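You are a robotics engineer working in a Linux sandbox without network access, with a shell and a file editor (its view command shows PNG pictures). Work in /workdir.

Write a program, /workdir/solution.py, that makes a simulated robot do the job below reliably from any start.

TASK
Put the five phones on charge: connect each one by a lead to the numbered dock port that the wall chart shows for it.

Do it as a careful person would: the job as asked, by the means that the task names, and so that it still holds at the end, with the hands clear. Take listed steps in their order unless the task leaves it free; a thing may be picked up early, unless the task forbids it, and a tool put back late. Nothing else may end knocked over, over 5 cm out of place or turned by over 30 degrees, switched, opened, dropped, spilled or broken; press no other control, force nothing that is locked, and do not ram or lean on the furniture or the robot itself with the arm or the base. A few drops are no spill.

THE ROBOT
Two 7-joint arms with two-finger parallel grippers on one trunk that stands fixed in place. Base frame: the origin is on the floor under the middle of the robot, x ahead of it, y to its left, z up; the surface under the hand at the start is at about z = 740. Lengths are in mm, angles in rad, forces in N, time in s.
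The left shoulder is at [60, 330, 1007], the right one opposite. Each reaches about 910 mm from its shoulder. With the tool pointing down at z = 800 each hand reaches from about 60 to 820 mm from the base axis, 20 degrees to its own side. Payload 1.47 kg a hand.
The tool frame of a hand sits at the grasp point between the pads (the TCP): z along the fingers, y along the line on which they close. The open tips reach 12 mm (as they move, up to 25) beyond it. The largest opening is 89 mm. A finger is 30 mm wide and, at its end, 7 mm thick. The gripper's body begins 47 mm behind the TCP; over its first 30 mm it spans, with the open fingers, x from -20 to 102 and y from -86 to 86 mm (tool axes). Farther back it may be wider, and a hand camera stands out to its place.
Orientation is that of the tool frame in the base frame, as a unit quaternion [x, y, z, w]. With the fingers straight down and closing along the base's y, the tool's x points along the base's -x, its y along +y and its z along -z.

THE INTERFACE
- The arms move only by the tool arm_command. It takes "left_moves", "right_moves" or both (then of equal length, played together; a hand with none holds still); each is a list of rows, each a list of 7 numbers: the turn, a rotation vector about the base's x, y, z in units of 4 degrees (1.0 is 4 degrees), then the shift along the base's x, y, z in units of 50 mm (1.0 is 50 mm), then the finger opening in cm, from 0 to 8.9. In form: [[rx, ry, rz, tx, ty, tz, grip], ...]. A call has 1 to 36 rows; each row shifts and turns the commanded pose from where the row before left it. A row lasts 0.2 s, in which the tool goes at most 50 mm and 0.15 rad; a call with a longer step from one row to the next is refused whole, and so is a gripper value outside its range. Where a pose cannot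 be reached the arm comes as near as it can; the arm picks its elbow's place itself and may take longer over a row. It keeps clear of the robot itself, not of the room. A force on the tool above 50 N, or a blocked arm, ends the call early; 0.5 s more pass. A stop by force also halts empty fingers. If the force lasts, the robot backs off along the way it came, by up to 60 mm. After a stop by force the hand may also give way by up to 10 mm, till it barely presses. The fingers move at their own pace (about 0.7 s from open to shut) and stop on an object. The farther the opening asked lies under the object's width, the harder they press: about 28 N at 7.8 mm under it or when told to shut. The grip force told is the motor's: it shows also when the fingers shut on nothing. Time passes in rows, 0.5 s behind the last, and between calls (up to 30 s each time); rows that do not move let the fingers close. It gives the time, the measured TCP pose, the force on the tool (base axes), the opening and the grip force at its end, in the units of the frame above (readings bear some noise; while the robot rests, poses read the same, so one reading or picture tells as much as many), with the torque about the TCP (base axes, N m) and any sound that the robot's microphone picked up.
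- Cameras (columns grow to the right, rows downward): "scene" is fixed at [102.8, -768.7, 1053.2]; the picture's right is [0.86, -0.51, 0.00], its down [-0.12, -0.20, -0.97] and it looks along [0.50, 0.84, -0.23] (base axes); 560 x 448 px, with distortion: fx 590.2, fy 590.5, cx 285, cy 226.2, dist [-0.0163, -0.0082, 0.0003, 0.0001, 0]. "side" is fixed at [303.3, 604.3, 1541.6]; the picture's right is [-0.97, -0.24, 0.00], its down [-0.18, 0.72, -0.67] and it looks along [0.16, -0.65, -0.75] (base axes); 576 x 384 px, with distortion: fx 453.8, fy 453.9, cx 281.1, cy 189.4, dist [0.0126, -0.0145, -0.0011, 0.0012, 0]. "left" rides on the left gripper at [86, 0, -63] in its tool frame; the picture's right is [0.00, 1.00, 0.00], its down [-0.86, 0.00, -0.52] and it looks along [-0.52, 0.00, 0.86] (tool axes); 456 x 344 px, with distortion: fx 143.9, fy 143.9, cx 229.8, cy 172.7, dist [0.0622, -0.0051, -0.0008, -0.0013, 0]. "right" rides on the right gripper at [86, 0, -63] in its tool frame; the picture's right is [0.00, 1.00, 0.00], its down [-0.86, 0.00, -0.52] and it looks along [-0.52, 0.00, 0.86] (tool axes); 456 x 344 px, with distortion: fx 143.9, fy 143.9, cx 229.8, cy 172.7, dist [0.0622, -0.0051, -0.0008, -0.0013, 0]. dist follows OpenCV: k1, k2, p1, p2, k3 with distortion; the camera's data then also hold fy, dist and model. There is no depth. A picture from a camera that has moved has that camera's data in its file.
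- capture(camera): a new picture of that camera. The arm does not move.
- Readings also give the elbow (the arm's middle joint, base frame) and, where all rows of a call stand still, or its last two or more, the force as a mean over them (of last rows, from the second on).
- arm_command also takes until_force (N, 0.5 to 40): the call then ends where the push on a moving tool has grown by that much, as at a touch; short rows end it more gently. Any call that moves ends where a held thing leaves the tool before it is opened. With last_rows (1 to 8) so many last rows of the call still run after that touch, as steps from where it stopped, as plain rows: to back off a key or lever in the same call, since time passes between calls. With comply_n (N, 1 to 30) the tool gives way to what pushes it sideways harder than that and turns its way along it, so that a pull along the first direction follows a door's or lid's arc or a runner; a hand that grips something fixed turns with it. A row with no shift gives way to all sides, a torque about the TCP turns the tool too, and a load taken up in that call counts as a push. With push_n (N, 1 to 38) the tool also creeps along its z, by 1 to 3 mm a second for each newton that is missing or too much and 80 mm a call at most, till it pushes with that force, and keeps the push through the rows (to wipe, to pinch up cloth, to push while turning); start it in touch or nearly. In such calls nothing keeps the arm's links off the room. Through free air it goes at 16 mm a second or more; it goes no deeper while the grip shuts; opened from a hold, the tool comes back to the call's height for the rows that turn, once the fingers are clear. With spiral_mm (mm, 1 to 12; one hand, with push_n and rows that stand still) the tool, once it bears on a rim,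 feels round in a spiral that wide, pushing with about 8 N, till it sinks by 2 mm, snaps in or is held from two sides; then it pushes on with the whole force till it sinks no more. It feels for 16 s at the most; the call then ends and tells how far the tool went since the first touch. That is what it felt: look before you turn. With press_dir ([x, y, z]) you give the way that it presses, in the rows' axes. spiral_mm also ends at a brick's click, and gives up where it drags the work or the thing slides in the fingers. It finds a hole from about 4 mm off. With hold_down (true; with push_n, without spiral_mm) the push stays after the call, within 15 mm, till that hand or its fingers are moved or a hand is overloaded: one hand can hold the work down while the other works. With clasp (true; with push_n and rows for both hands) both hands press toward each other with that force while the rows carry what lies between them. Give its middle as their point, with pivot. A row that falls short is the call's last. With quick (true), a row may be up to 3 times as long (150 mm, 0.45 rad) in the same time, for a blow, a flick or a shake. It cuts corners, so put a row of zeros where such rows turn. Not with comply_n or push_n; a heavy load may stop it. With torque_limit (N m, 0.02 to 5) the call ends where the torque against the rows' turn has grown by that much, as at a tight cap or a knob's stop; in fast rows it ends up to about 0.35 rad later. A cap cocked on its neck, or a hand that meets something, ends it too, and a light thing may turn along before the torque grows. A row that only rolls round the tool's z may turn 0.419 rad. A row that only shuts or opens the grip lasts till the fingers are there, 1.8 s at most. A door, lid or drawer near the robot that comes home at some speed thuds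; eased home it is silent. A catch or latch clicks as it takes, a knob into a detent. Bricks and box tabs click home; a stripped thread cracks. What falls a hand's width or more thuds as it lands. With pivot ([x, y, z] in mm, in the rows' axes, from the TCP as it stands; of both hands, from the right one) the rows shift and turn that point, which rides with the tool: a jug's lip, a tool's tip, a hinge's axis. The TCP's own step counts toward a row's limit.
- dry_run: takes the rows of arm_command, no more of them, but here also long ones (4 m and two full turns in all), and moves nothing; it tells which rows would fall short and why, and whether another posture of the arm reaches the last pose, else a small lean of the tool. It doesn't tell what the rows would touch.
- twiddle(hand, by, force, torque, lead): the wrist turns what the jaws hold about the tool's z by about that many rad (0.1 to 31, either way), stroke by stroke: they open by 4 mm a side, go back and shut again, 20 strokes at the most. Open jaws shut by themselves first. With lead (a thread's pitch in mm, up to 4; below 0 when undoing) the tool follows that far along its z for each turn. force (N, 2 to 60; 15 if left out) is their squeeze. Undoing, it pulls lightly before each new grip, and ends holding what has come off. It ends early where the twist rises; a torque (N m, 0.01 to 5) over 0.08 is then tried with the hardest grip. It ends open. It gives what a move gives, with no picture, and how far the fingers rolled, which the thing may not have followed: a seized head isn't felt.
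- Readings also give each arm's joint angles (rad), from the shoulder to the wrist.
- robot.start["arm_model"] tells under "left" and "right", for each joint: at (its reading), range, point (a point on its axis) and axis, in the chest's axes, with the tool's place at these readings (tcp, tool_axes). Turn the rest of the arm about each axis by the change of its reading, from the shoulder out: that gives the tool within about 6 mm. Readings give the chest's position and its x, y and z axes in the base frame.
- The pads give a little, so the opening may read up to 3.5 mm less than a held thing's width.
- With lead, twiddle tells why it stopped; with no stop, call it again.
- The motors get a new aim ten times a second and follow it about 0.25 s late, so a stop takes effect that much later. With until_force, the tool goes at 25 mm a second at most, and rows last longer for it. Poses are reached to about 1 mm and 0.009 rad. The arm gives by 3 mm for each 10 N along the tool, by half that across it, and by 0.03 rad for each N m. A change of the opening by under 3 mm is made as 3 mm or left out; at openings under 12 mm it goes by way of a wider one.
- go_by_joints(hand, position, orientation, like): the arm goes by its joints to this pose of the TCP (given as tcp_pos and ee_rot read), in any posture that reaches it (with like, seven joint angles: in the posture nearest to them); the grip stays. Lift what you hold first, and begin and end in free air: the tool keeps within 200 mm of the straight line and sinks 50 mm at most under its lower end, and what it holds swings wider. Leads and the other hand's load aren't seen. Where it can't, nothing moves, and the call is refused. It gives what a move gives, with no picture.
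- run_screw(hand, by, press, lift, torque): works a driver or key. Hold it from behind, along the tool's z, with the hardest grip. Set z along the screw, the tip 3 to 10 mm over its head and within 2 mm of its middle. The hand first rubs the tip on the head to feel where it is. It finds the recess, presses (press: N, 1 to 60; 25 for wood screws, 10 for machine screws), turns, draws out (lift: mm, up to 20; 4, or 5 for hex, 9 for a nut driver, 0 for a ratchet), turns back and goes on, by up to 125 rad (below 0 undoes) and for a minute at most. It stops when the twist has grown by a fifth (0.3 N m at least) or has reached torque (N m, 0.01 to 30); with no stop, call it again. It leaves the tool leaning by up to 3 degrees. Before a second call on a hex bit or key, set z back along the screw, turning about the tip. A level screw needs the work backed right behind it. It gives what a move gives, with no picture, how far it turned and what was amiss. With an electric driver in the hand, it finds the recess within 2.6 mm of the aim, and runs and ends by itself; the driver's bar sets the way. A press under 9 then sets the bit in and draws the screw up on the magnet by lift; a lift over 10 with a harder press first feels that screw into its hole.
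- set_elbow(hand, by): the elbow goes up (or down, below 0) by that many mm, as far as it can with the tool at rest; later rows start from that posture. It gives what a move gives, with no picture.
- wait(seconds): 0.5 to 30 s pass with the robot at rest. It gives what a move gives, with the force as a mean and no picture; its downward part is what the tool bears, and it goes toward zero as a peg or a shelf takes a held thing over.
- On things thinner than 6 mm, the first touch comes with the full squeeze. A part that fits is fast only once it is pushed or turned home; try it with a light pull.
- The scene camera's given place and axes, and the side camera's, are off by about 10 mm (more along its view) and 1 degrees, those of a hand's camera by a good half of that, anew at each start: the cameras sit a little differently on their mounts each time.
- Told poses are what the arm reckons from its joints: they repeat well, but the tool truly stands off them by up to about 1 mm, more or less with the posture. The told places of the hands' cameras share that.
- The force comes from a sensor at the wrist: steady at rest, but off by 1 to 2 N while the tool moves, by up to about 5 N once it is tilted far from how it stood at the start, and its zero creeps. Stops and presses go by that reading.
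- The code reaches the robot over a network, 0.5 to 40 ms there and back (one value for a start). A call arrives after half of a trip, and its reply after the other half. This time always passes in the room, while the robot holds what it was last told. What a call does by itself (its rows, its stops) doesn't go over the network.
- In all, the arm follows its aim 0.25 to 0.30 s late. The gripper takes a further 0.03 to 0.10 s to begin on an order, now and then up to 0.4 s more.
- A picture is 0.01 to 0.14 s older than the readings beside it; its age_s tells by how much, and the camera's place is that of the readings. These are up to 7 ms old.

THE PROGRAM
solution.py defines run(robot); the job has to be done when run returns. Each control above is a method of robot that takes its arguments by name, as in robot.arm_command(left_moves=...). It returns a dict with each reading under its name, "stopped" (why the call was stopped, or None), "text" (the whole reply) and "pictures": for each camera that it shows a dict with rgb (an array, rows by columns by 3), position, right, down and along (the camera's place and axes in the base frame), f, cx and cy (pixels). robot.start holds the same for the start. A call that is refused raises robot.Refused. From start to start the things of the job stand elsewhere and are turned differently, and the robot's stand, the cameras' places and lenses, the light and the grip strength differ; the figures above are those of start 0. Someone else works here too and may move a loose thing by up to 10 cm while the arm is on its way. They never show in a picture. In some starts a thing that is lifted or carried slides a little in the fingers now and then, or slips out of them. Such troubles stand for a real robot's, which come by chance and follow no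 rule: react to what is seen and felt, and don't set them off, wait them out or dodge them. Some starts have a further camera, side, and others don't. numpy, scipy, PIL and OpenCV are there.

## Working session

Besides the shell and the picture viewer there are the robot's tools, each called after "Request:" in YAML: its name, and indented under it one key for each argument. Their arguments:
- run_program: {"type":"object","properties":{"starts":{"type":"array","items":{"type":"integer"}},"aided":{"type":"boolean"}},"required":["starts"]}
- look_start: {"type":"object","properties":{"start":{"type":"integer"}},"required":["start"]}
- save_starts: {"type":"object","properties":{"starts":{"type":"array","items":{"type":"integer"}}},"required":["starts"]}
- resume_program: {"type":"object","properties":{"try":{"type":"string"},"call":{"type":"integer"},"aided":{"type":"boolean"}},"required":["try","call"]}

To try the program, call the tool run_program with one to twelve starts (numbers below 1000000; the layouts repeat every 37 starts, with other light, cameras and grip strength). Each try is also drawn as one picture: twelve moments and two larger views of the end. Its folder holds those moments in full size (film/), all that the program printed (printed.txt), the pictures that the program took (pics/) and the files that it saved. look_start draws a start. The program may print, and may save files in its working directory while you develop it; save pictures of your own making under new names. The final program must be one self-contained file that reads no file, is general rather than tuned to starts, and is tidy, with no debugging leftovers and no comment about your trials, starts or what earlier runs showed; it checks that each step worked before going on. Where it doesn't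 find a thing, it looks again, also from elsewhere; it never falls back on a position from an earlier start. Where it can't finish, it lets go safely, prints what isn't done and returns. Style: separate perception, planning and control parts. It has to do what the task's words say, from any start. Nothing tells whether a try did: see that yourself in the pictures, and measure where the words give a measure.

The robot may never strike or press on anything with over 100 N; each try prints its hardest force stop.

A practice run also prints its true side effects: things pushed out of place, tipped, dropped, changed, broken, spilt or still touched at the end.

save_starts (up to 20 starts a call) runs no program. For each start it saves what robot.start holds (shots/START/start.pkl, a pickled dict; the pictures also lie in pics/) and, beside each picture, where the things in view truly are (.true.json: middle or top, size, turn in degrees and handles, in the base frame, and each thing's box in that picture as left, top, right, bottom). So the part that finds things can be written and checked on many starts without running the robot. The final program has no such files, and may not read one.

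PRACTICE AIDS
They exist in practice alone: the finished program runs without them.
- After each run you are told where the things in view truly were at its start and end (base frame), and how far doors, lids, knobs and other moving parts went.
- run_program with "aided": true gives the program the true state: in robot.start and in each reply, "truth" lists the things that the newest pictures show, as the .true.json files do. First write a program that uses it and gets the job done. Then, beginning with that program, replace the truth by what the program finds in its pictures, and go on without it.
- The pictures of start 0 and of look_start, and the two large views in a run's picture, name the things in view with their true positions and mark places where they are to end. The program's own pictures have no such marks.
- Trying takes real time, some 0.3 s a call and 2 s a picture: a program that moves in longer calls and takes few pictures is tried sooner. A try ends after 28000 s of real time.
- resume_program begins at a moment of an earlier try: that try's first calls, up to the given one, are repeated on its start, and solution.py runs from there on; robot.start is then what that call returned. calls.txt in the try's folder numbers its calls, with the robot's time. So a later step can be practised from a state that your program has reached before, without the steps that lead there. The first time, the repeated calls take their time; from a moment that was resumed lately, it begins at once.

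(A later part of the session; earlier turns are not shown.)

```bash
cd /workdir && cat src/60_control.py; cat sm.py; cat t_sh.py
```

```text
# ======================================================================================
# Control
# ======================================================================================

ARM_STIFFNESS = 1.9         # N for each mm that a level push is commanded beyond a stop
SEATING_FORCE = 30.0


class Arm:
    """One arm, with its camera. Poses and forces are given in `frame`.

    Rows are relative to the commanded pose, so that pose is tracked as `aim`.
    """

    MAX_ROWS = 36
    MAX_TURN = 0.12

    def __init__(self, robot, side):
        self.robot, self.side = robot, side
        self.sign = 1 if side == "left" else -1
        self.kinematics = Kinematics(robot.start, side)
        self.reply = robot.start
        self.frame, self.mount = level_pose(0, 0, TABLE_HEIGHT, 0), np.zeros(6)
        self.aim = self.pose
        self.opening = min(self.width, 89.0)
        self.parked = False
        self.heard_pop = False
        self.table_heights = [0.7]

    def work_in(self, frame):
        self.aim, self.frame = frame.inverse() @ self.frame @ self.aim, frame

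    def _call(self, control, **arguments):
        self.reply = control(**arguments)
        self.heard_pop |= self.heard("pop")

    def _read(self, name):
        return self.reply[f"{self.side}_{name}"]

    @property
    def pose_in_base(self):
        return Pose(self._read("tcp_pos"), Rotation.from_quat(self._read("ee_rot")).as_matrix())

    @property
    def pose(self):
        return self.frame.inverse() @ self.pose_in_base

    @property
    def width(self):
        return float(self._read("width"))

    @property
    def force(self):
        return self.reply.get(f"{self.side}_mean force", self._read("contact_force")) @ self.frame.axes

    def heard(self, sound):
        return sound in str(self.reply.get("heard", ""))

    def room(self, poses):
        """How far the joints stay from their limits along the poses (rad); below 0 if out of reach."""
        found = [self.kinematics.posture(self.frame @ pose) for pose in poses]
        if None in found or any(np.abs(one[0] - two[0]).max() > 2.8 for one, two in zip(found, found[1:])):
            return -1.0
        return min(room for _, room in found)

    def strain(self, pose):
        """How far each joint is from its place in the easy posture for a pose (rad)."""
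        found = self.kinematics.posture(self.frame @ pose)
        return np.full(7, np.inf) if found is None else np.abs(found[0] - self._read("joint angles"))

    def _rows(self, poses, step):
        rows, last = [], self.aim
        for pose in poses:
            shift = self.frame.axes @ (pose.origin - last.origin)
            spin = self.frame.axes @ Rotation.from_matrix(pose.axes @ last.axes.T).as_rotvec()
            count = int(max(1, np.ceil(np.linalg.norm(shift) / step),
                            np.ceil(np.linalg.norm(spin) / self.MAX_TURN)))
            row = np.r_[np.degrees(spin) / 4 / count, shift / 50 / count, self.opening / 10]
            rows += [row.tolist()] * count
            last = pose
        return rows

    def move(self, *poses, step=35.0, opening=None, rest=0, pressing=False, mend=True, **options):
        """Go straight through the poses; tells whether the last one was reached without a stop."""
        if opening is not None:
            self.opening = float(np.clip(opening, 0, 89))
        rows = self._rows(poses, step) + [[0.0] * 6 + [self.opening / 10]] * rest
        for first in range(0, len(rows), self.MAX_ROWS):
            self._call(self.robot.arm_command, **{f"{self.side}_moves": rows[first:first + self.MAX_ROWS]}, **options)
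            if self.reply["stopped"] or "out of reach" in self.reply["text"]:
                self.aim = self.pose
                return False
        if poses:
            self.aim = poses[-1]
        if not pressing:
            goal, error = self.aim, self.pose.origin - self.aim.origin
            if np.linalg.norm(error) > 4.0:
                self.aim = self.pose
                return mend and self.move(goal, step=step, rest=rest, mend=False, **options)
            self.aim = goal.shifted(0.25 * error)
        return True

    def shift(self, by, **options):
        return self.move(self.aim.shifted(by), **options)

    def rise_to(self, height, **options):
        return self.aim.origin[2] >= height - 2 or self.move(self.aim.at_height(height), **options)

    def set_opening(self, opening, **options):
        self.move(opening=opening, rest=2, **options)

    def travel(self, pose):
        """Go through free air by the joints, into an easy posture; tells whether it got there."""
        goal = self.frame @ pose
        found = self.kinematics.posture(goal)
        if found is None:
            return False
        try:
            self._call(self.robot.go_by_joints, hand=self.side, position=goal.origin.tolist(),
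                       orientation=Rotation.from_matrix(goal.axes).as_quat().tolist(), like=found[0].tolist())
        except self.robot.Refused:
            return self.strain(pose)[6] < 2.0 and self.move(pose)
        arrived = not self.reply["stopped"] and np.linalg.norm(self.pose.origin - pose.origin) < 4.0
        self.aim = pose if arrived else self.pose
        return arrived

    def look(self):
        picture = self.robot.capture(camera=self.side)["pictures"][self.side]
        return View(picture, self.pose_in_base, self.width, self.frame, self.mount)


class Arms:
    """Both arms. One works over the table at a time, while the other waits at its side."""

    CLEAR_HEIGHT = 100.0        # of the TCP: the fingers pass over the dock and its cords
    TRAVEL_HEIGHT = 200.0

    def __init__(self, robot):
        self.left, self.right = Arm(robot, "left"), Arm(robot, "right")

    def __iter__(self):
        return iter((self.left, self.right))

    @property
    def busy(self):
        return self.right if self.left.parked else self.left

    def best_for(self, *poses):
        """The arm that goes through the poses most easily, or None."""
        rooms = {arm: arm.room(poses) for arm in self}
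        middle = np.mean([pose.origin[1] for pose in poses])
        arm = max(rooms, key=lambda arm: min(rooms[arm], 0.3) + arm.sign * middle / 2000)
        return arm if rooms[arm] > 0.03 else None

    def _above(self, arm, pose):
        """A pose at travelling height over this one, drawn back towards the robot if the arm needs that."""
        above = pose.at_height(max(pose.origin[2], self.TRAVEL_HEIGHT))
        choices = [above.shifted([-back, 0, 0]) for back in (0, 40, 80)]
        return next((choice for choice in choices if arm.room([choice.shifted([15, 0, 15])]) > 0), choices[-1])

    def _lift(self, arm):
        arm.rise_to(self.CLEAR_HEIGHT)
        if arm.aim.origin[2] < self.TRAVEL_HEIGHT - 2:
            arm.move(self._above(arm, arm.aim))

    def park(self, arm):
        if not arm.parked:
            self._lift(arm)
            rest = Pose([330, 500 * arm.sign, TABLE_HEIGHT + 280], hand_axes(30 * arm.sign))
            arm.parked = arm.travel(arm.frame.inverse() @ rest)

    def bring(self, arm, pose, opening=None):
        """Take an empty hand to a pose over the table; tells whether it got there."""
        self.park(self.right if arm is self.left else self.left)
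        if not arm.parked:
            arm.rise_to(self.CLEAR_HEIGHT)
            if arm.strain(pose).max() < 1.3 and arm.move(pose, opening=opening, rest=1):
                return True
            self._lift(arm)
        arm.parked = False
        return arm.travel(self._above(arm, pose)) and arm.move(pose, opening=opening, rest=1)


def touch_down(arm, height, force):
    """Lower the hand till it touches something; returns the height of the finger ends there."""
    arm.move(arm.aim.at_height(height + 6), step=5, until_force=force + 2)
    if not arm.reply["stopped"]:
        arm.move(arm.aim.at_height(height - 4), step=1.2, until_force=force)
    return arm.pose.origin[2] - FINGER_LENGTH


def feel_table(arm):
    """Set the finger ends down and just lift them again. Returns how much higher than usual they met something."""
    height = touch_down(arm, FINGER_LENGTH, 3.0)
    rest = height - np.median(arm.table_heights)
    if rest < CORD_WIDTH:
        arm.table_heights.append(height)
    arm.shift(0.7 * UP)
    return rest


def ease(arm, axes):
    """Let go of the push and the side loads, so that the hand merely holds what it grips."""
    arm.move(Pose(arm.pose.origin, axes), step=4, rest=2, pressing=True)


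def push_home(arm, mouth, kind, depth=-3.0):
    """Push the held plug in, from `depth` on. At `mouth` its tip just meets the socket.

    The hand gives way to side loads. Returns "home" at the click, "stuck" if the socket holds
    the plug without one, or else "rim" or "jammed" with the hand drawn back.
    """
    start = mouth.shifted([depth, 0, 0])
    if not arm.move(start, step=5, rest=2, until_force=8):
        return "jammed"
    zero, felt, touch = arm.force, np.zeros(3), np.inf
    for stroke in (4,) + (3,) * 13:
        arm.shift([stroke, 0.35 * felt[1], 0.22 * felt[2]], step=1.5, rest=2, pressing=True)
        felt, depth = arm.force - zero, arm.pose.origin[0] - mouth.origin[0]
        if arm.heard("snap"):
            further = np.clip((SEATING_FORCE + felt[0]) / ARM_STIFFNESS, 0, 7)  # it clicks just short of the bottom
            arm.shift([further, 0, 0], step=1.5, rest=2, pressing=True)
            ease(arm, mouth.axes)
            return "home"
        touch = min(touch, depth) if -felt[0] > 2.5 else touch
        at_rim = depth - touch < 1.6 and depth < kind.travel - 2
        if -felt[0] > (19 if at_rim else 38) or depth > kind.travel + 5 or arm.width < kind.width - 4:
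            break
    ease(arm, mouth.axes)
    if arm.heard("snap"):
        return "home"
    arm.move(Pose([mouth.origin[0] - 3, *arm.aim.origin[1:]], mouth.axes), step=2, until_force=12)
    if arm.reply["stopped"] and arm.pose.origin[0] > mouth.origin[0] + 3:
        return "stuck"
    return "rim" if at_rim else "jammed"


def push_again(arm, mouth, kind):
    """Take a new and level grip on a plug that has slid in the fingers on its way in, and push once more."""
    depth = min(arm.pose.origin[0] - mouth.origin[0], kind.travel) - 3
    arm.set_opening(kind.width + 2 * FINGER_GAP)
    arm.move(Pose([mouth.origin[0] + depth, *arm.aim.origin[1:]], mouth.axes), step=2, until_force=8)
    arm.set_opening(0)
    return push_home(arm, Pose([mouth.origin[0], *arm.aim.origin[1:]], mouth.axes), kind, depth)


def let_go(arm):
    """Open the fingers just enough and draw them back, without lifting a plug or a cord that clings to them.

    The hand rises so high that a loop of cord slides off before the hand goes elsewhere.
    """
    arm.set_opening(max(arm.width + 2 * FINGER_GAP, 13.0) if arm.opening == 0 else arm.opening)
    back = -arm.aim.axes[:, 2]
    arm.shift(9 * back, step=5, until_force=5)
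    for retry, wider in enumerate((8, 6, 6, 12, 24)):
        clear = arm.aim.shifted(back * max(Arms.CLEAR_HEIGHT - arm.aim.origin[2], 0) / back[2] - [3, 0, 0])
        arm.move(clear, clear.at_height(Arms.TRAVEL_HEIGHT), step=5, until_force=5, opening=arm.opening + wider)
        if not arm.reply["stopped"]:
            return
        if retry:
            arm.shift(np.clip(3 * arm.force * [1, 1, 0], -10, 10), step=4, until_force=5)


def lay_down(arm, hand, lift):
    """Bring what the hand holds low over the table to a new pose, and let go. Returns where that was."""
    above = max(arm.aim.origin[2], FINGER_LENGTH + lift)
    arm.move(arm.aim.at_height(above), hand.at_height(above), step=6, until_force=7)
    touch_down(arm, FINGER_LENGTH, 2.5)
    reached = arm.pose
    let_go(arm)
    return reached
import sys,glob,re
V='-v' in sys.argv
for d in sorted(glob.glob('/workdir/runs/'+sys.argv[1])):
    print('==',d.split('/')[-1]); recs=['']; 
    for l in open(d+'/log.txt'):
        l=l.rstrip()
        if l.startswith('   #'):
            m=re.match(r'\s+#(\d+) shot (\d+) \w+ (\w+)',l)
            if m and m[3]=='inspect': recs[-1]+=f' #{m[2]}'
            if m and m[3]=='survey' and not re.search(r'S\d+$',recs[-1]): recs[-1]+=f' S{m[2]}'
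            if re.search('pop|passed its limit|out of reach|left the tool|thud|block|leant|the force on',l) and not l.startswith('   #2 '): recs[-1]+=' !!'+l.split()[0]+' '+re.sub(r'.* q (\[.*?\]|\S+) ','',l)[:40]
            continue
        if l.startswith(('dock','cal','chart','HELD','JOINT')) and not V: continue
        if l.startswith('STATE') and '-s' not in sys.argv:
            w=[x for x in l[6:].split(' | ') if '?' in x]
            if w: recs[-1]+=' MISSING '+' '.join(w)
            continue
        l=re.sub(r"(\w\w)\w+ lead's (\w)\w+ plug into (phone . from the left|port .)",lambda m:m[1]+m[2].upper() if l.startswith(('TASK','Not','PRESS')) else '',l)
        l=re.sub(r'\s+',' ',l).replace('[ ','[').replace(' ]',']').replace('. ',' ').replace('.]',']').replace('[740.0, 749.0]','').replace('[740.0, 748.0]','').replace('INSPECT True','I').replace('crowding','c').replace('width','w').replace('None','')
        l=re.sub(r'run \[-?0 -?0\]','',l).replace(' c 0 ',' '); l=re.sub(r'(\S) 0\]( |$)',r'\1]\2',l) if 'RELAY' in l or 'TASK' in l else l
        l=re.sub(r'err \[(\S+) (\S+)\] (\S+)',lambda m:m[0] if max(abs(float(m[1])),abs(float(m[2])))>2.6 or abs(float(m[3]))>4 else '',l)
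        l=re.sub(r'(\[| )(-?\d+)\.\d( -?\d+)(\.\d)?\]',r'\1\2\3]',l) if l.startswith(('I ','TASK','RELAY')) else l
        if l.startswith(('TASK','TANGLE','STATE','REAL','Stop','Trace')): recs.append(l.replace('TASK ',''))
        else: recs[-1]+=' '+l
    out=''
    for r in recs:
        r=re.sub(r'\s+',' ',r).strip()
        plain=re.fullmatch(r'(\w\w\w) (\[[^\]]*\] )?#(\d+) I \[[^\]]*\] (-?\d+) [\d.]+ (RELAY to (\[[^\]]*\])|GRIP) rest -?[01]\.\d w [\d.]+( c \d)?( SEATED \(0, 0\) \[[^\]]*\])?( S\d+)?',r)
        if plain and '-a' not in sys.argv and (plain[6] or plain[8]): out+=' '+(plain[1].lower()+(plain[6] if not re.match(r'\[-72 ',plain[6]) else '') if plain[6] else plain[1])+'#'+plain[3]+(plain[9] or '')
        else:
            if out: print(out)
            out=''; print(r)
    if out: print(out)
import sys,glob,pickle,cv2,numpy as np
run=sys.argv[1]; out=sys.argv[2]; ns=[int(a) for a in sys.argv[3:]]
tiles=[]
for n in ns:
    s=pickle.load(open(glob.glob(f'runs/{run}/shot_{n:03d}_*.pkl')[0],'rb')); im=s['pic']['rgb'][...,::-1]
    c=cv2.resize(np.ascontiguousarray(im[0:220,80:380]),None,fx=1.6,fy=1.6,interpolation=cv2.INTER_CUBIC)
    cv2.putText(c,str(n),(4,18),0,0.6,(0,0,255),2); tiles.append(c)
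while len(tiles)%4: tiles.append(0*tiles[0])
cv2.imwrite(out,np.vstack([np.hstack(tiles[i:i+4]) for i in range(0,len(tiles),4)]))
```

```bash
cd /workdir && python sm.py '047_start439' | cut -c1-420; python sm.py '047_start476' | cut -c1-420
```

```text
== 047_start439
S16
TANGLE pi/pu:288,130 pu/pi:182,193 pi/pu:364,342 pi/pu:87,348 gr/pu:240,238 pu/gr:294,178? pi/pi:98,98
 blw[-125 208]#24 grw[-118 -123]#25 grr#26 bls#27 puw#28 pus#29
piW [-72 0] #30 I [-77 -47] -18 0.83 err [0 -0] -180 RELAY to [-72 0] rest 0.0 w 16.1
piS [-72 -52] #31 #32 I [-102 -70] -50 0.81 err [0 -0] -180 RELAY to [-72 -52] rest 0.1 w 12.2
 whw#33 whs#34 grw#35 S36
TANGLE pi/pu:260,178 pu/pi:232,193 pi/pu:144,287 pi/pu:328,322 pi/pi:98,98
TANGLE comb piS/piW piS/puS piS/puW piW/puS puW/piW
piS [-55 -67.6] #44 I [-73 -49] -25 0.82 err [-0 -0] 179 RELAY to [-55 -67.6] rest 0.0 w 12.2
piW [-110 -41.6] #45 I [-65 -2] 18 0.84 err [0 0] -179 RELAY to [-105 -13.6] rest 0.0 w 16.1
piS [-55 -5.2] #46 #47 I [-98 -57] -21 0.82 err [-0 0] -179 RELAY to [-45 14.8] rest 0.2 w 12.2 SWAPPED
piS [-55 -15.6] #48 I [-45 13] -1 0.85 err [0 -0] -180
 pus[-105 46.4]#49
piS [-55 46.8] #50 #51 I [-77 13] -10 0.84 err [0 0] -180 RELAY to [-45 70.8] rest 0.3 w 12.2 SWAPPED
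piS [-55 36.4] #52 I [-45 70] 0 0.85 err [-0 -0.2] -180
puW [-110 62.4] #53 I [-97 89] 23 0.87 RELAY to [-115 102.4] rest 0.2 w 16.1 run [24 -0]
piS [-55 98.8] #54 I [-56 69] -2 0.87 err [0 -0] -180 RELAY to [-75 130.8] rest 0.4 w 12.2 SWAPPED
piW [-55 -67.6] #55 I [-77 -22] -15 0.84 err [-0 0] -180 RELAY to [-55 -63.6] rest 0.0 w 16.1
 pus[-105 -9.6]#56
piW [-55 -5.2] #57 I [-57 -62] -20 0.83 err [0 0] -180 RELAY to [-55 22.8] rest 0.1 w 16.1 SWAPPED
puW [-55 67.6] #58 I [-114 99] 27 0.89 RELAY to [-115 51.6] rest 0.2 w 17.1 c 40 run [6] S59
puW [-55 67.6] #63 I [-114 49] 0 0.88 S64
puW [-55 67.6] #68 I [-114 49] 0 0.88 RELAY to [-125 91.6] rest 2.4 w 16.4 c 123 run [6]
piW [-110 41.6] #69 I [-53 22] 5 0.79 err [0 0] -180 RELAY to [-135 25.6] rest 0.2 w 16.1
puW [-55 5.2] #70 I [-124 90] 4 0.84 RELAY to [-55 -2.8] rest 0.3 w 16.1 SWAPPED
puS [-72 -52] #71 #72 I [-92 -18] 13 0.73 RELAY to [-72 -52] rest 0.0 w 12.2 run [-18 -0]
piW [-72 37.4] #73 I [-111 22] 17 0.89 err [0 -0] 179 RELAY to [-82 29.4] rest 0.1 w 16.1 run [30] S74
TANGLE
 grR#82 puS#83 puW#84
piW [-72 104] #85 I [-81 29.7] 0 0.86 err [-0 0] -180 RELAY to [-62 56] rest 0.1 w 16.1
 grW#86
piW [-72 104] #87 I [-61 55] 3 0.87 err [-1 -0] -179 [746.0, 759.0]
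piW [-72 104] #88 I [-61 56] 3 0.87 err [-0 -1] -179 [746.0, 759.0]
piS #89 I [-74 57.7] 166 0.89 err [4 -2.5] 8 S90
piS #94 #95 I [-74 58] 176 0.9 err [2 -2] -2 S96
piS #100 #101 I [-74 58] 166 0.9 err [3 -2] 8 RELAY to [-109 20] rest 7.9 w 17.8 c 78 run [6 -0] S102
 blS#106
whS #107 I [-71 276] 0 0.92
 blw[-125 208]#108 whS#109 whW#110
blW #111 I [-103 231] 38 0.89 GRIP rest 0.4 w 16.8 run [-90.9 -10.3] S112
 blW#116
piS #117 I [-69 58] 145 0.8 err [2 -5] 39 RELAY to [-84 12] rest 7.0 w 17.8 c 109 run [-24 -0] S118
piS #122 I [-69 58] 145 0.79 err [2 -5] 39 RELAY to [-84 12] rest 7.5 w 17.8 c 76 run [-24] S123
piS #127 I [-69 58] 145 0.78 err [2 -5] 39 RELAY to [-84 12] rest 3.5 w 0.0 c 112 run [24] S128
piS #132 I [-49 44] -14 0.9 err [-0 0] -179 RELAY to [-82 4] rest -0.4 w 12.2 run [-24]
piS #133 I [-81 3] -11 0.87 err [0 -0] -179 RELAY to [-146 67] CORD [-177 38] rest 1.2 w 2.8 c 12 S134
piS #138 I [-156 34] -31 0.86 err [1 0.1] -179 [740.0, 750.0] GRIP rest 0.1 w 3.1 run [-63.3 -25] S139
piS #143 I [-37 -12] -65 0.5 err [14 -0] -180 [739.0, 753.0] RELAY to [-132 -16.5] CORD [-65 52] rest -0.0 w 2.4 S144
piS #148 I [-73 -18] -14 0.89 err [1 0] -180 [739.0, 752.0] GRIP rest 0.3 w 2.8 run [-96.5 -22.4] S149
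piS #153 I [-39 -21] 148 0.72 err [-39 19] -21 [739.0, 752.0] S154
Stopped: GiveUp('dev abort') Not seen to be home: whS. Not seen to be home: whW. Not seen to be home: blS. Not seen to be home: blW. Not seen to be home: puS. Not seen to be home: puW. Not done: piS. Not done: piW. Not seen to be home: grR. Not seen to be home: grW.
REAL 2389 cpu 110
== 047_start476
S16
TANGLE pi/pu:289,127 pu/pi:182,192 pi/pu:362,341 pi/pu:83,351 gr/pu:240,238? gr/pu:179,292? pi/pi:98,98
 blw[-125 208]#24 grw#25 grr[-82 -167.9]#26 bls#27 puw#28 pus#29
piW [-72 0] #30 I [-77 -47] -18 0.83 err [0 0] -180 RELAY to [-72 0] rest -0.1 w 16.0
piS [-72 -52] #31 #32 I [-101 -69] -51 0.83 err [-0 0] -180 RELAY to [-72 -52] rest 0.2 w 12.5
 grw#33 whw#34 whs#35 S36
TANGLE pi/pu:261,178 pu/pi:232,196 pi/pu:144,290 pi/pu:329,322 pi/pi:100,100
TANGLE comb piS/piW piS/puS piS/puW piW/puS puW/piW
piS [-55 -67.6] #44 I [-72 -51] -22 0.84 err [-0 1] -180 RELAY to [-55 -67.6] rest 0.0 w 12.5
piW [-110 -41.6] #45 I [-63 -2] 19 0.85 err [1 0.7] -180 RELAY to [-105 -13.6] rest -0.1 w 16.0
piS [-55 -5.2] #46 #47 I [-102 -54] -21 0.84 err [0 1] -180 RELAY to [-55 10.8] rest 0.0 w 12.5 SWAPPED
piS [-55 -15.6] #48 I [-55 10] 0 0.86 err [0 1] -180 RELAY to [-45 12.4] rest 0.2 w 12.5 c 1
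 pus[-105 42.4]#49
piS [-55 46.8] #50 #51 I [-81 11] -9 0.85 err [0 -0] -180 RELAY to [-45 70.8] rest 0.1 w 12.5 SWAPPED
piS [-55 36.4] #52 I [-45 69] 0 0.79 err [0 1] -180 RELAY to [-45 60.4] rest 0.2 w 12.5
puW [-110 62.4] #53 I [-98 86] 22 0.77 RELAY to [-105 94.4] rest 0.0 w 16.0 run [12]
piS [-55 98.8] #54 I [-52 62] -5 0.78 err [1 0] -180 RELAY to [-55 122.8] rest 0.1 w 12.5 SWAPPED
piW [-55 -67.6] #55 I [-76 -24] -19 0.85 err [1 0] -180 RELAY to [-55 -63.6] rest -0.2 w 16.0
 pus[-105 -1.6]#56
piW [-55 -5.2] #57 I [-54 -63] -22 0.86 err [0 0] -180 RELAY to [-55 30.8] rest 0.0 w 16.0 SWAPPED
puW [-55 67.6] #58 I [-106 91.7] 18 0.85 RELAY to [-115 59.6] rest -0.1 w 17.2 c 27 run [6] S59
puW [-55 67.6] #63 I [-116 57] 0 0.79 !!#459 stopped in row 2 (left hand): the held t RELAY to [-125 99.6] rest 2.1 w 16.0 c 36 run [6]
piW [-110 41.6] #64 I [-52 30] 8 0.81 err [0 1] -180 RELAY to [-115 37.6] rest 0.0 w 16.0
puW [-55 5.2] #65 I [-125 99] 4 0.72 RELAY to [-55 9.2] rest -0.3 w 16.0 SWAPPED
puS [-72 -52] #66 #67 I [-94 -10] 9 0.8 RELAY to [-72 -52] rest 0.1 w 12.5
piS [-72 24] #68 I [-72 73] 11 0.8 err [1 0] -179 RELAY to [-72 24] rest 0.1 w 12.5
piW [-72 104] #69 I [-106 36] 26 0.91 err [2 1] 179 RELAY to [-125 76.8] CORD [-211 57] rest -0.4 w 2.4 S70
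piW [-72 104] #74 I [-106 48] -19 0.86 err [2 1] -180 RELAY to [-72 104] rest -0.6 w 2.4 c 1 run [-90 32] S75
piS [-72 52] #79 #80 I [-34 81] -162 0.89 err [7 8] -71 [739.0, 753.0] S81
piS [-72 52] #85 I [-35 82] -163 0.89 err [7 9] -70 [739.0, 753.0] S86
piS [-72 52] #90 I [-34 81] -165 0.89 err [7 8] -68 [739.0, 753.0] RELAY to [-72 44] rest -0.3 w 6.0 c 141 run [42] S91
piW [-98 105] #95 I [-26 73] -45 EDGE 0.79 err [-49 -37] -22 RELAY to [-72 121.8] CORD [-54 95] rest -0.2 w 2.4 S96
piW [-125 104] #100 I [-73 136] 27 0.54 err [-59 -23] -109 RELAY to [-165 128] rest -0.2 w 12.5 run [-18 -0] S101
TANGLE
 grR#113 puS#114 puW#115 grW#116
piS #117 I [-108 92] 54 0.95 err [2 63] 137 GRIP rest -0.2 w 16.0 c 9 S118
piS #122 I [-75 51] 34 0.94 err [-13 116] 169 GRIP rest 0.1 w 16.0 c 13 S123
piS #127 I [-83 74] 42 0.95 err [-5 94] 165 GRIP rest -0.1 w 16.0 c 9 S128
 blS#132
whS #133 I [-72 274.9] 0 0.91
 blw[-125 208]#134 whS#135 whW#136
blW #137 I [-107 224] 41 0.84 err [2 0] 1 RELAY to [-115 244] CORD [-169 160] rest -0.4 w 2.8 S138
 blW#142
piS #143 I [-72 35] 29 0.95 err [-12 133] -171 GRIP rest 0.3 w 16.0 c 4 S144
piS #148 I [-62 59] 36 0.94 err [-16 119] 179 GRIP rest 0.3 w 16.0 c 4 S149
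Stopped: GiveUp('dev abort') Not seen to be home: whS. Not seen to be home: whW. Not seen to be home: blS. Not seen to be home: blW. Not seen to be home: puS. Not seen to be home: puW. Not done: piS. Not done: piW. Not seen to be home: grR. Not seen to be home: grW.
REAL 2234 cpu 121
```

```bash
cd /workdir && python t_sh.py 047_start439 tmp/a.png 70 72 73 76 85 87 89 132 && python t_sh.py 047_start476 tmp/b.png 65 68 69 74 80 95 100 117
```

```text
(no output)
```

View /workdir/tmp/a.png

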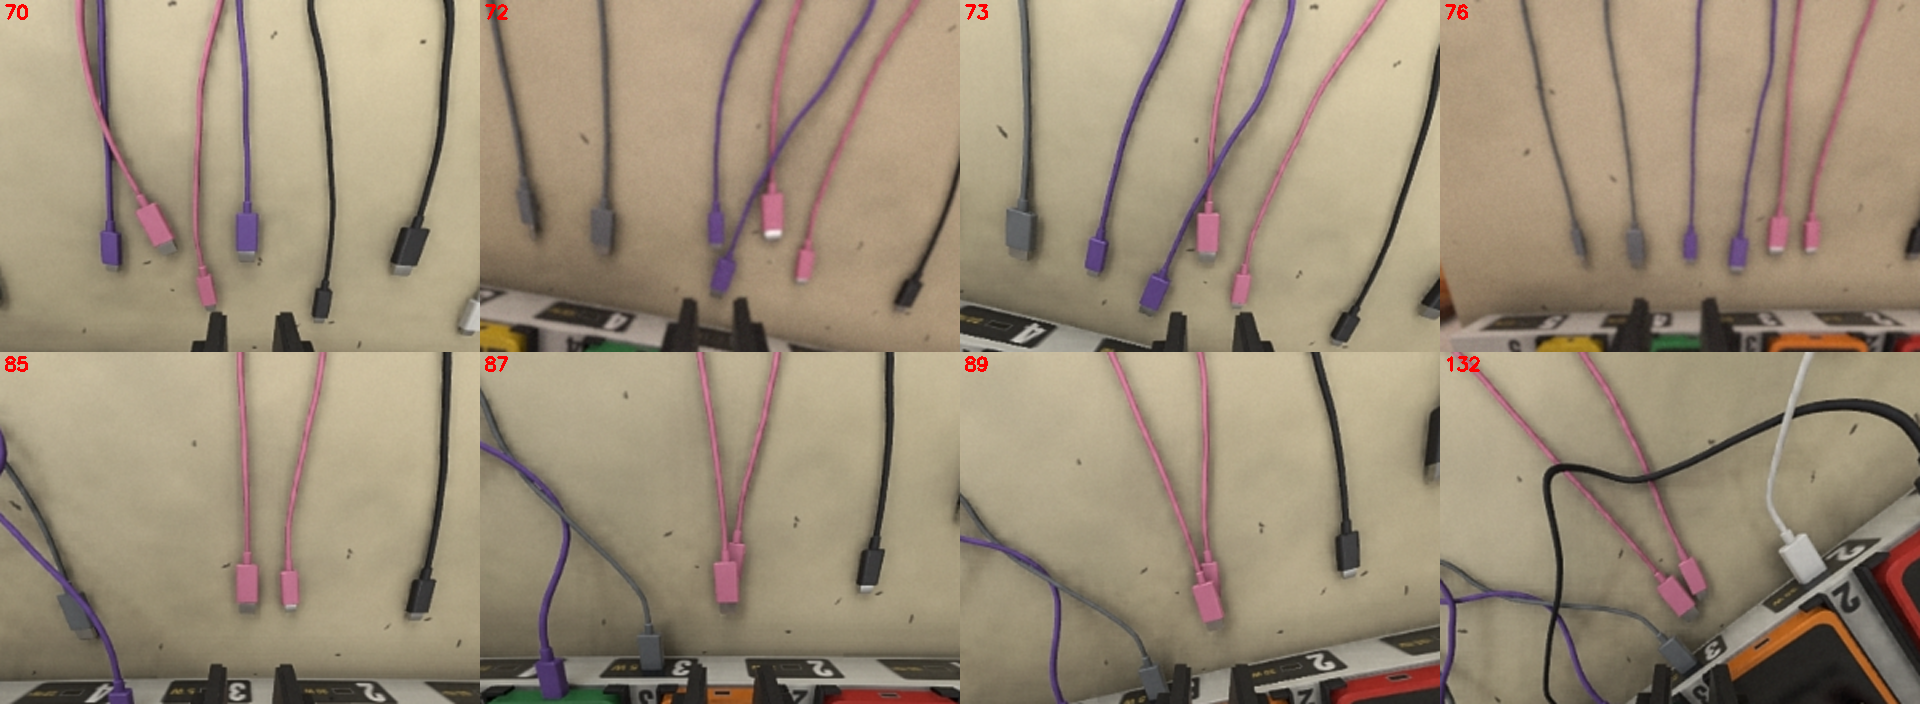

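View /workdir/tmp/b.png

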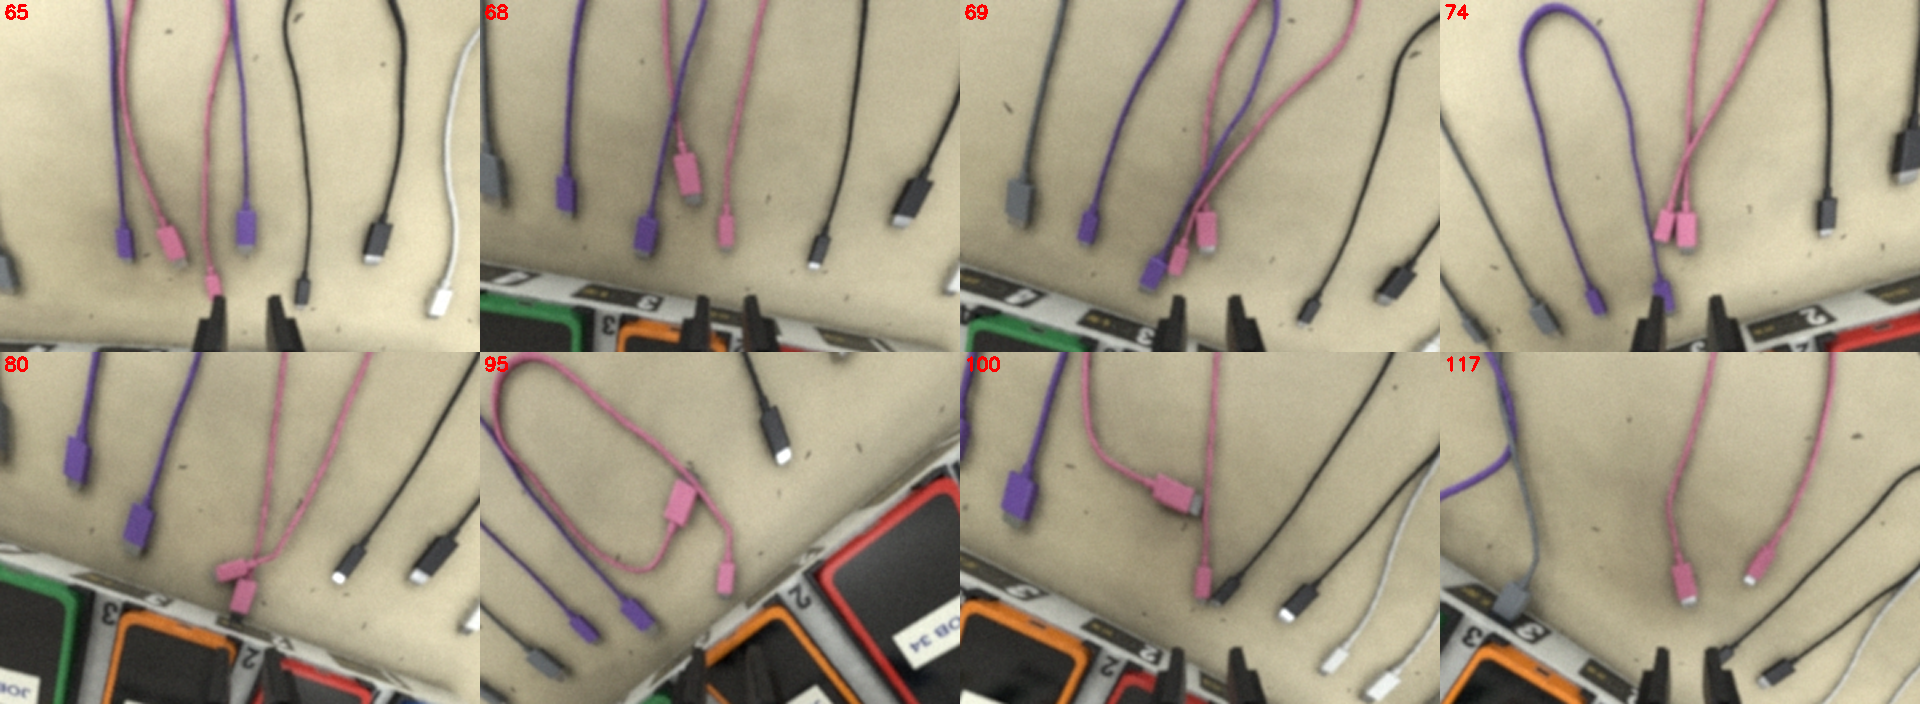

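```bash
cd /workdir && sed -n 1,290p src/45_plugs.py; cat src/10_things.py
```

```text
# ======================================================================================
# Perception: plugs and cords on the table
# ======================================================================================

@dataclass
class Plug:
    """A loose plug. `fit` tells how well the picture bears it out, up to 1; `cord` holds points behind it."""
    lead: Lead
    kind: PlugKind
    centre: np.ndarray
    yaw: float
    on_edge: bool = False
    fit: float = 0.0
    support: float = 0.0
    cord: np.ndarray = None

    @property
    def width(self):
        return self.kind.height if self.on_edge else self.kind.width

    @property
    def height(self):
        return self.kind.width if self.on_edge else self.kind.height

    @property
    def pose(self):
        return level_pose(*self.centre[:2], 0, self.yaw)

    @property
    def line(self):
        """Points along the plug and on along its cord."""
        return np.r_[self.pose.outer([[self.kind.front, 0, 0]]), self.cord]

    def y_at(self, x):
        """Where the plug, or its cord on its way back from the dock, passes this x."""
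        xs, ys, _ = self.line.T
        return np.interp(-x, np.maximum.accumulate(-xs), ys)


def colour_gap(rgb, colour, shades):
    """How far each pixel is from the nearest shade of a colour."""
    colour = np.float32(colour)
    shade = np.clip(rgb @ colour / (colour @ colour), *shades)
    return np.linalg.norm(rgb - shade[..., None] * colour, axis=-1)


def blend_likeness(colour, full):
    """From -1 to 1: how much each pixel looks like a colour blended into the table's, which is 1."""
    full = np.array(full) - 1
    share = (colour - 1) @ full / (full @ full)
    off = np.linalg.norm(colour - 1 - share[..., None] * full, axis=-1) / np.linalg.norm(full)
    return np.clip(5 * (share - 1.2 * off) - 0.6, -1, 1)


def disc(radius):
    return cv2.getStructuringElement(cv2.MORPH_ELLIPSE, (2 * round(radius) + 1,) * 2)


def without_specks(mask, least):
    parts, _ = ndimage.label(mask, np.ones((3, 3)))
    return mask & (np.bincount(parts.ravel())[parts] >= least)


def box_corners(low, high):
    return np.stack(np.meshgrid(*zip(low, high)), axis=-1).reshape(-1, 3)


class TableMap:
    """Images of a part of the table: rows run along x, columns along y."""

    def __init__(self, low, high, step, level):
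        self.low, self.high, self.step, self.level = np.array(low, float), np.array(high, float), step, level
        self.grid = plane_grid([*low, level], [0, 1, 0], [1, 0, 0], (self.high - self.low)[::-1], step)

    def cell(self, points):
        return np.float32((points[..., 1::-1] - self.low[::-1]) / self.step)

    def sample(self, image, points, outside=0.0):
        cells = self.cell(points)
        return cv2.remap(np.asarray(image, np.float32), cells[..., 0], cells[..., 1], cv2.INTER_LINEAR,
                         borderValue=outside)


class TablePatch(TableMap):
    """One view laid flat on the table.

    `colour` is relative to the bare table's. `evidence` holds, for each lead and for metal, a map
    that is near 1 on it, near -1 on bare table, and near 0 where something else is in the way.
    `traces` holds the same for the cords, which are so thin that their colour runs into the table's.
    """

    def __init__(self, view, low, high, step, hidden=(), level=4.5):
        super().__init__(low, high, step, level)
        self.eye = view.camera.origin
        rgb = view.sample(self.grid)
        seen = view.shows(self.grid) & (self.grid[..., 0] < -2) & (self.grid[..., 1] < CADDY_Y)
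        for corners in hidden:
            cover = np.zeros(seen.shape, np.uint8)
            cv2.fillConvexPoly(cover, cv2.convexHull(np.int32(self.cell(self.cast(corners)))), 1)
            seen &= cover == 0
        self.colour = rgb / self._table_colour(rgb, seen)

        table = colour_gap(self.colour, (1, 1, 1), TABLE_SHADES)
        gaps = {lead: colour_gap(self.colour, lead.colour, lead.shades) for lead in LEADS}
        nearest = np.min(list(gaps.values()), axis=0)
        strange = (table > 0.08) | (nearest < table)
        bulky = cv2.morphologyEx(np.uint8(strange & seen), cv2.MORPH_OPEN, disc(16 / step))
        bluish = seen & (self.colour[..., 0] < 0.65 * self.colour[..., 1]) & (self.colour[..., 2] > 0.5)
        bottle = cv2.erode(np.uint8(bluish), disc(2 / step))
        self.bottle = self.grid[bottle > 0][::10]
        self.known = seen & (cv2.dilate(bulky | cv2.dilate(bottle, disc(12 / step)), disc(4 / step)) == 0)
        self.taken = without_specks(self.known & (nearest < table), 40 / step ** 2)
        gaps["metal"] = colour_gap(self.colour, METAL_COLOUR, METAL_SHADES)
        self.evidence, self.traces = {}, {}
        for name, gap in gaps.items():
            own = np.clip(1.5 * (table - gap) / (table + gap + 0.01), -1, 1)
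            other = (nearest < 0.5 * table) & (gap > nearest + 0.05)
            self.evidence[name] = np.float32(np.where(self.known, np.where(other, -0.4, own), -0.1))
            if name in LEADS:
                thin = seen & (bulky == 0) & ~bluish & ~other
                trace = np.maximum(self.evidence[name], np.where(thin, blend_likeness(self.colour, name.colour), -1))
                self.traces[name] = cv2.GaussianBlur(np.float32(trace), (0, 0), 0.7 / step)

    def _table_colour(self, rgb, seen):
        """The colour that the bare table has in each place. In broad glare the picture is clipped towards white."""
        near = (seen & (np.linalg.norm(self.grid[..., :2] - self.eye[:2], axis=-1) < 150)
                & (np.abs(self.grid[..., 1] - PHONE_Y.mean()) < (BAYS + 1) * PITCH / 2) & (self.grid[..., 0] > -250))
        typical = np.median(rgb[near if near.any() else np.ones_like(seen)], axis=0)
        clipped = np.uint8(seen & (rgb > 245 * typical / typical.max()).all(axis=-1))
        glare = cv2.morphologyEx(clipped, cv2.MORPH_OPEN, disc(12 / self.step)) > 0
        bare = np.float32(glare | seen & (colour_gap(rgb / typical, (1, 1, 1), (0.7, 1.25)) < 0.045))
        bare = cv2.erode(bare, disc(1.5 / self.step))
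        size = (round(30 / self.step),) * 2
        weight = cv2.blur(cv2.blur(bare, size), size)[..., None]
        return (cv2.blur(cv2.blur(rgb * bare[..., None], size), size) + 0.01 * typical) / (weight + 0.01)

    def cast(self, points):
        """Where the camera sees points of the room against this patch."""
        ray = np.asarray(points, float) - self.eye
        return self.eye + ray * ((self.level - self.eye[2]) / ray[..., 2:])

    def slant(self, pose):
        """How obliquely the camera sees a place, along and across its heading."""
        return pose.inner(self.eye)[:2] / (self.eye[2] - self.level)

    def clutter(self, plug):
        """What else lies on the table, or above it, besides this plug and the traced part of its cord."""
        own = np.zeros(self.taken.shape, np.uint8)
        cv2.polylines(own, [np.int32(self.cell(plug.cord).round())], False, 1, round(7.5 / self.step))
        for _, start, end, half in plug_boxes(plug.kind, plug.on_edge, self.slant(plug.pose)):
            corners = plug.pose.outer(box_corners([start - 2.5, -half - 2.5, 0], [end + 2.5, half + 2.5, 0]))
            cv2.fillConvexPoly(own, cv2.convexHull(np.int32(self.cell(corners).round())), 1)
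        found = self.taken & (own == 0)
        for lead in set(LEADS) - {plug.lead}:
            alien = np.uint8((self.evidence[lead] > 0.6) & (self.evidence[plug.lead] < 0))
            parts, count = ndimage.label(cv2.morphologyEx(alien, cv2.MORPH_OPEN, disc(0.8 / self.step)))
            found |= (parts > 0) & (np.bincount(parts[own == 0], minlength=count + 1)[parts] > 40 / self.step ** 2)
        return found


class Mosaic(TableMap):
    """Patches joined into one map, with each place taken from the patch that sees it most steeply."""

    def __init__(self, patches):
        super().__init__(np.min([patch.low for patch in patches], axis=0),
                         np.max([patch.high for patch in patches], axis=0), patches[0].step, 0.0)
        best = np.argmin([np.linalg.norm(self.grid - patch.eye, axis=-1) - 1000 * patch.sample(patch.known, self.grid)
                          for patch in patches], axis=0)
        self.colour = np.choose(best[..., None], [patch.sample(patch.colour, self.grid) for patch in patches])
        self.traces = {lead: np.choose(best, [patch.sample(patch.traces[lead], self.grid) for patch in patches])
                       for lead in LEADS}


def plug_boxes(kind, on_edge, slant):
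    """The plug's outline as boxes (is metal, from, to, half width), seen at a slant (along, across)."""
    width, height = (kind.height, kind.width) if on_edge else (kind.width, kind.height)
    tip_width, tip_height = (kind.tip_height, kind.tip_width) if on_edge else (kind.tip_width, kind.tip_height)
    along, across = np.abs(slant) / 2
    rear, front = kind.rear - along * height, kind.front + along * height
    relief = min(kind.rear - RELIEF_LENGTH, rear - 1)
    return [(False, rear, front, width / 2 + across * height),
            (False, relief, rear, RELIEF_WIDTH / 2),
            (False, relief - 9, relief, CORD_WIDTH / 2),
            (True, front, max(kind.tip + along * tip_height, front + 1), tip_width / 2 + across * tip_height)]


def fit_plug(patch, lead, shapes, centre, yaws, reach, step):
    """For each shape (kind, on edge), the place within reach of `centre` that the patch best bears out."""
    count, margin = round(reach / step), round(36 / step)
    side = (2 * (count + margin) + 1) * step
    best = {}
    for yaw in yaws:
        frame = level_pose(*centre[:2], 0, yaw)
        grid = frame.outer(plane_grid([(step - side) / 2] * 2 + [0], [0, 1, 0], [1, 0, 0], (side, side), step))
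        sums = [cv2.integral(patch.sample(patch.evidence[name], grid, -0.1)) for name in (lead, "metal")]
        for kind, on_edge in shapes:
            support, area = 0.0, 0.0
            for metal, start, end, half in plug_boxes(kind, on_edge, patch.slant(frame)):
                first, last = (margin + round(place / step + 0.5) for place in (start, end))
                right, left = margin - round(half / step - 0.5), margin + round(half / step - 0.5) + 1
                corners = [sums[metal][row:row + 2 * count + 1, column:column + 2 * count + 1]
                           for row in (first, last) for column in (right, left)]
                weight = step ** 2 * (0.6 if metal else 1.0)
                support = support + weight * (corners[0] - corners[1] - corners[2] + corners[3])
                area += weight * (last - first) * (left - right)
            row, column = np.unravel_index(support.argmax(), support.shape)
            found = float(support[row, column])
            if (kind, on_edge) not in best or found > best[kind, on_edge].support:
                place = frame.outer([(row - count) * step, (column - count) * step, 0])
                best[kind, on_edge] = Plug(lead, kind, place, float(wrap(yaw)), on_edge, found / area, found)
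    return list(best.values())


def plug_spots(patch, lead):
    """Places where the lead's colour is thicker than a cord, the best first."""
    size = round(8 / patch.step) | 1
    thick = cv2.blur(cv2.blur(patch.evidence[lead], (size, size)), (size, size))
    spots = []
    while len(spots) < 5 and thick.max() > 0.1:
        spots.append(patch.grid[np.unravel_index(thick.argmax(), thick.shape)])
        thick[np.linalg.norm(patch.grid - spots[-1], axis=-1) < 18] = -1
    return spots


def find_plugs(patch, lead, shapes):
    """The best fit of each shape, facing either way, at each place that may hold a plug of this lead.

    The first stretch of cord behind a plug counts towards its support.
    """
    found = []
    for spot in plug_spots(patch, lead):
        rough = max(fit_plug(patch, lead, shapes, spot, np.arange(0, 360, 10), 10, 1.0), key=lambda plug: plug.support)
        for yaw in (rough.yaw, rough.yaw + 180):
            found += fit_plug(patch, lead, shapes, rough.centre, yaw + np.arange(-10, 11, 2), 5, 0.5)
    return [replace(plug, support=plug.support + 10 * len(with_cord(patch, plug, 32).cord))
            for plug in found if plug.fit > 0.22]


def joined_plug_corners(kind, socket):
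    """The corners of the room that a plug takes up in its socket."""
    back = kind.travel - kind.tip + kind.rear - RELIEF_LENGTH
    half = np.array([0, kind.width / 2 + 3, kind.height / 2 + 2])
    return box_corners(socket - half + [back, 0, 0], socket + half)


def locate_ends(patches, lead, expected, doubted=()):
    """The likeliest places of a lead's loose plugs, by kind. A plug that doesn't show is left out.

    `expected` maps each kind to the plug as last known, or to None. Places in `doubted` count less.
    """
    options = {kind: [(0.0, None, None)] for kind in expected}
    for patch in patches if expected else ():
        for plug in find_plugs(patch, lead, [(kind, False) for kind in expected]):
            before = expected[plug.kind]
            moved = 0.0 if before is None else np.linalg.norm(plug.centre - before.centre)
            doubts = sum(np.linalg.norm(plug.centre - place) < 12 for place in doubted)
            value = plug.support * np.interp(moved, [10, 60], [1, 0.7]) * 0.5 ** doubts
            if doubts < 3 and -TABLE_DEPTH < plug.centre[0] < -16:
                options[plug.kind].append((value / (1 + (patch.slant(plug.pose) ** 2).sum()), plug, patch))

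    def worth(choice):
        plugs = [plug for _, plug, _ in choice if plug is not None]
        apart = np.linalg.norm(plugs[0].centre - plugs[1].centre) if len(plugs) == 2 else 50.0
        return sum(value for value, _, _ in choice) * np.interp(apart, [9, 10, 250, CORD_LENGTH], [0, 1, 1, 0.7])

    return {plug.kind: with_cord(patch, plug)
            for _, plug, patch in max(product(*options.values()), key=worth) if plug is not None}


def measure_joint(view, lead, kind, seated_place):
    """The plug as it sits at its socket, or None if it isn't there."""
    patch = TablePatch(view, seated_place[:2] - [110, 90], seated_place[:2] + [30, 90], 0.5, level=seated_place[2])
    plug, = fit_plug(patch, lead, [(kind, False)], seated_place - [6, 0, 0], np.arange(-12, 13, 2), 10, 0.25)
    out, aside = seated_place[:2] - plug.centre[:2]
    return plug if plug.fit > 0.2 and abs(aside) < 5 and out < kind.travel + 2 else None


def measure_plug(patch, rough):
    """A plug that is roughly known, measured in a close view; it may turn out to lie on its edge."""
    kind = rough.kind
    shapes = [(kind, False)] + [(kind, True)] * (kind.width != kind.height)
    fits = fit_plug(patch, rough.lead, shapes, rough.centre, rough.yaw + np.arange(-5, 5.1, 1), 4, 0.25)
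    return with_cord(patch, max(fits, key=lambda fit: fit.support))


def with_cord(table, plug, length=150.0, spent=None, step=4.0):
    """The plug with points along its cord, from the relief on as far as it is seen on a map of the table.

    `spent` holds points along another part of the cord, which doesn't count.

# ======================================================================================
# Known things: sizes and colours, but no places
# ======================================================================================

TABLE_HEIGHT = 740.0
BAYS = 5
PITCH = 104.0
PORT_Y = PITCH * (2 - np.arange(BAYS))          # ports and their labels, from left to right
PHONE_Y = PORT_Y + PITCH / 2                    # phone cradles, from left to right
LABEL_WIDTH, LABEL_HEIGHT, LABEL_Z = 66.6, 30.4, 19.0
PORT_Z, PHONE_FACE_X, PHONE_SOCKET_Z = 19.6, 2.0, 48.9
TABLE_DEPTH = 270.0                             # before the dock, at the least
CADDY_Y = 372.0                                 # the cleaning things stand to the left of this
WALL_DISTANCE = 250.0                           # roughly; it only sets the scale of the chart

FINGER_LENGTH = 25.0                            # beyond the TCP, when nearly shut
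FINGER_WIDTH = 30.0
FINGER_THICKNESS = 7.0
KNUCKLE_THICKNESS = 11.5
FINGER_PROFILE = ((0, 16.9, 17, 40, 45, 55, 62, 67),      # height above the finger's end, and
                  (7, 7, 11.5, 11.5, 16, 23, 30, 45))     # how far out it reaches from its pad


@dataclass(frozen=True)
class PlugKind:
    """A plug's sizes. Places along it count from its middle towards its tip."""
    name: str
    width: float
    height: float
    rear: float         # rear and front of the moulded body
    front: float
    tip: float
    tip_width: float
    tip_height: float
    grip: float         # where the TCP holds it
    travel: float       # how deep the tip goes into its socket
    spare: float        # how much more than its width the fingers may read on it alone


WIDE = PlugKind("wide", 16.0, 9.0, -13.0, 13.0, 22.0, 12.0, 4.5, -5.0, 8.0, 0.7)
SLIM = PlugKind("slim", 12.0, 8.0, -11.0, 12.5, 19.0, 8.3, 2.6, -4.5, 6.5, 1.15)
ROUND = PlugKind("round", 9.0, 9.0, -14.0, 9.0, 23.0, 3.5, 3.5, -8.0, 13.5, 0.8)
BEVEL_WIDTH, BEVEL_HEIGHT = 11.3, 14.0          # of a slim plug that lies on one of its bevels
RELIEF_LENGTH, RELIEF_WIDTH = 8.0, 5.5
LEAD_LENGTH, CORD_LENGTH, CORD_WIDTH = 450.0, 395.0, 3.2


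@dataclass(frozen=True)
class Lead:
    """A lead: a wide plug at one end and `phone_plug` at the other."""
    name: str
    phone_plug: PlugKind
    colour: tuple       # red, green and blue of a lit face, as multiples of the table's
    shades: tuple       # how much darker and lighter it can look


LEADS = (Lead("white", SLIM, (1.16, 1.23, 1.45), (0.72, 1.35)),
         Lead("black", SLIM, (0.31, 0.33, 0.40), (0.30, 1.60)),
         Lead("purple", SLIM, (0.61, 0.48, 1.08), (0.50, 1.45)),
         Lead("pink", SLIM, (1.20, 0.78, 1.14), (0.55, 1.30)),
         Lead("grey", ROUND, (0.65, 0.71, 0.86), (0.68, 1.20)))
METAL_COLOUR, METAL_SHADES = (0.72, 0.75, 0.87), (0.55, 2.2)
TABLE_SHADES = (0.55, 1.2)
```

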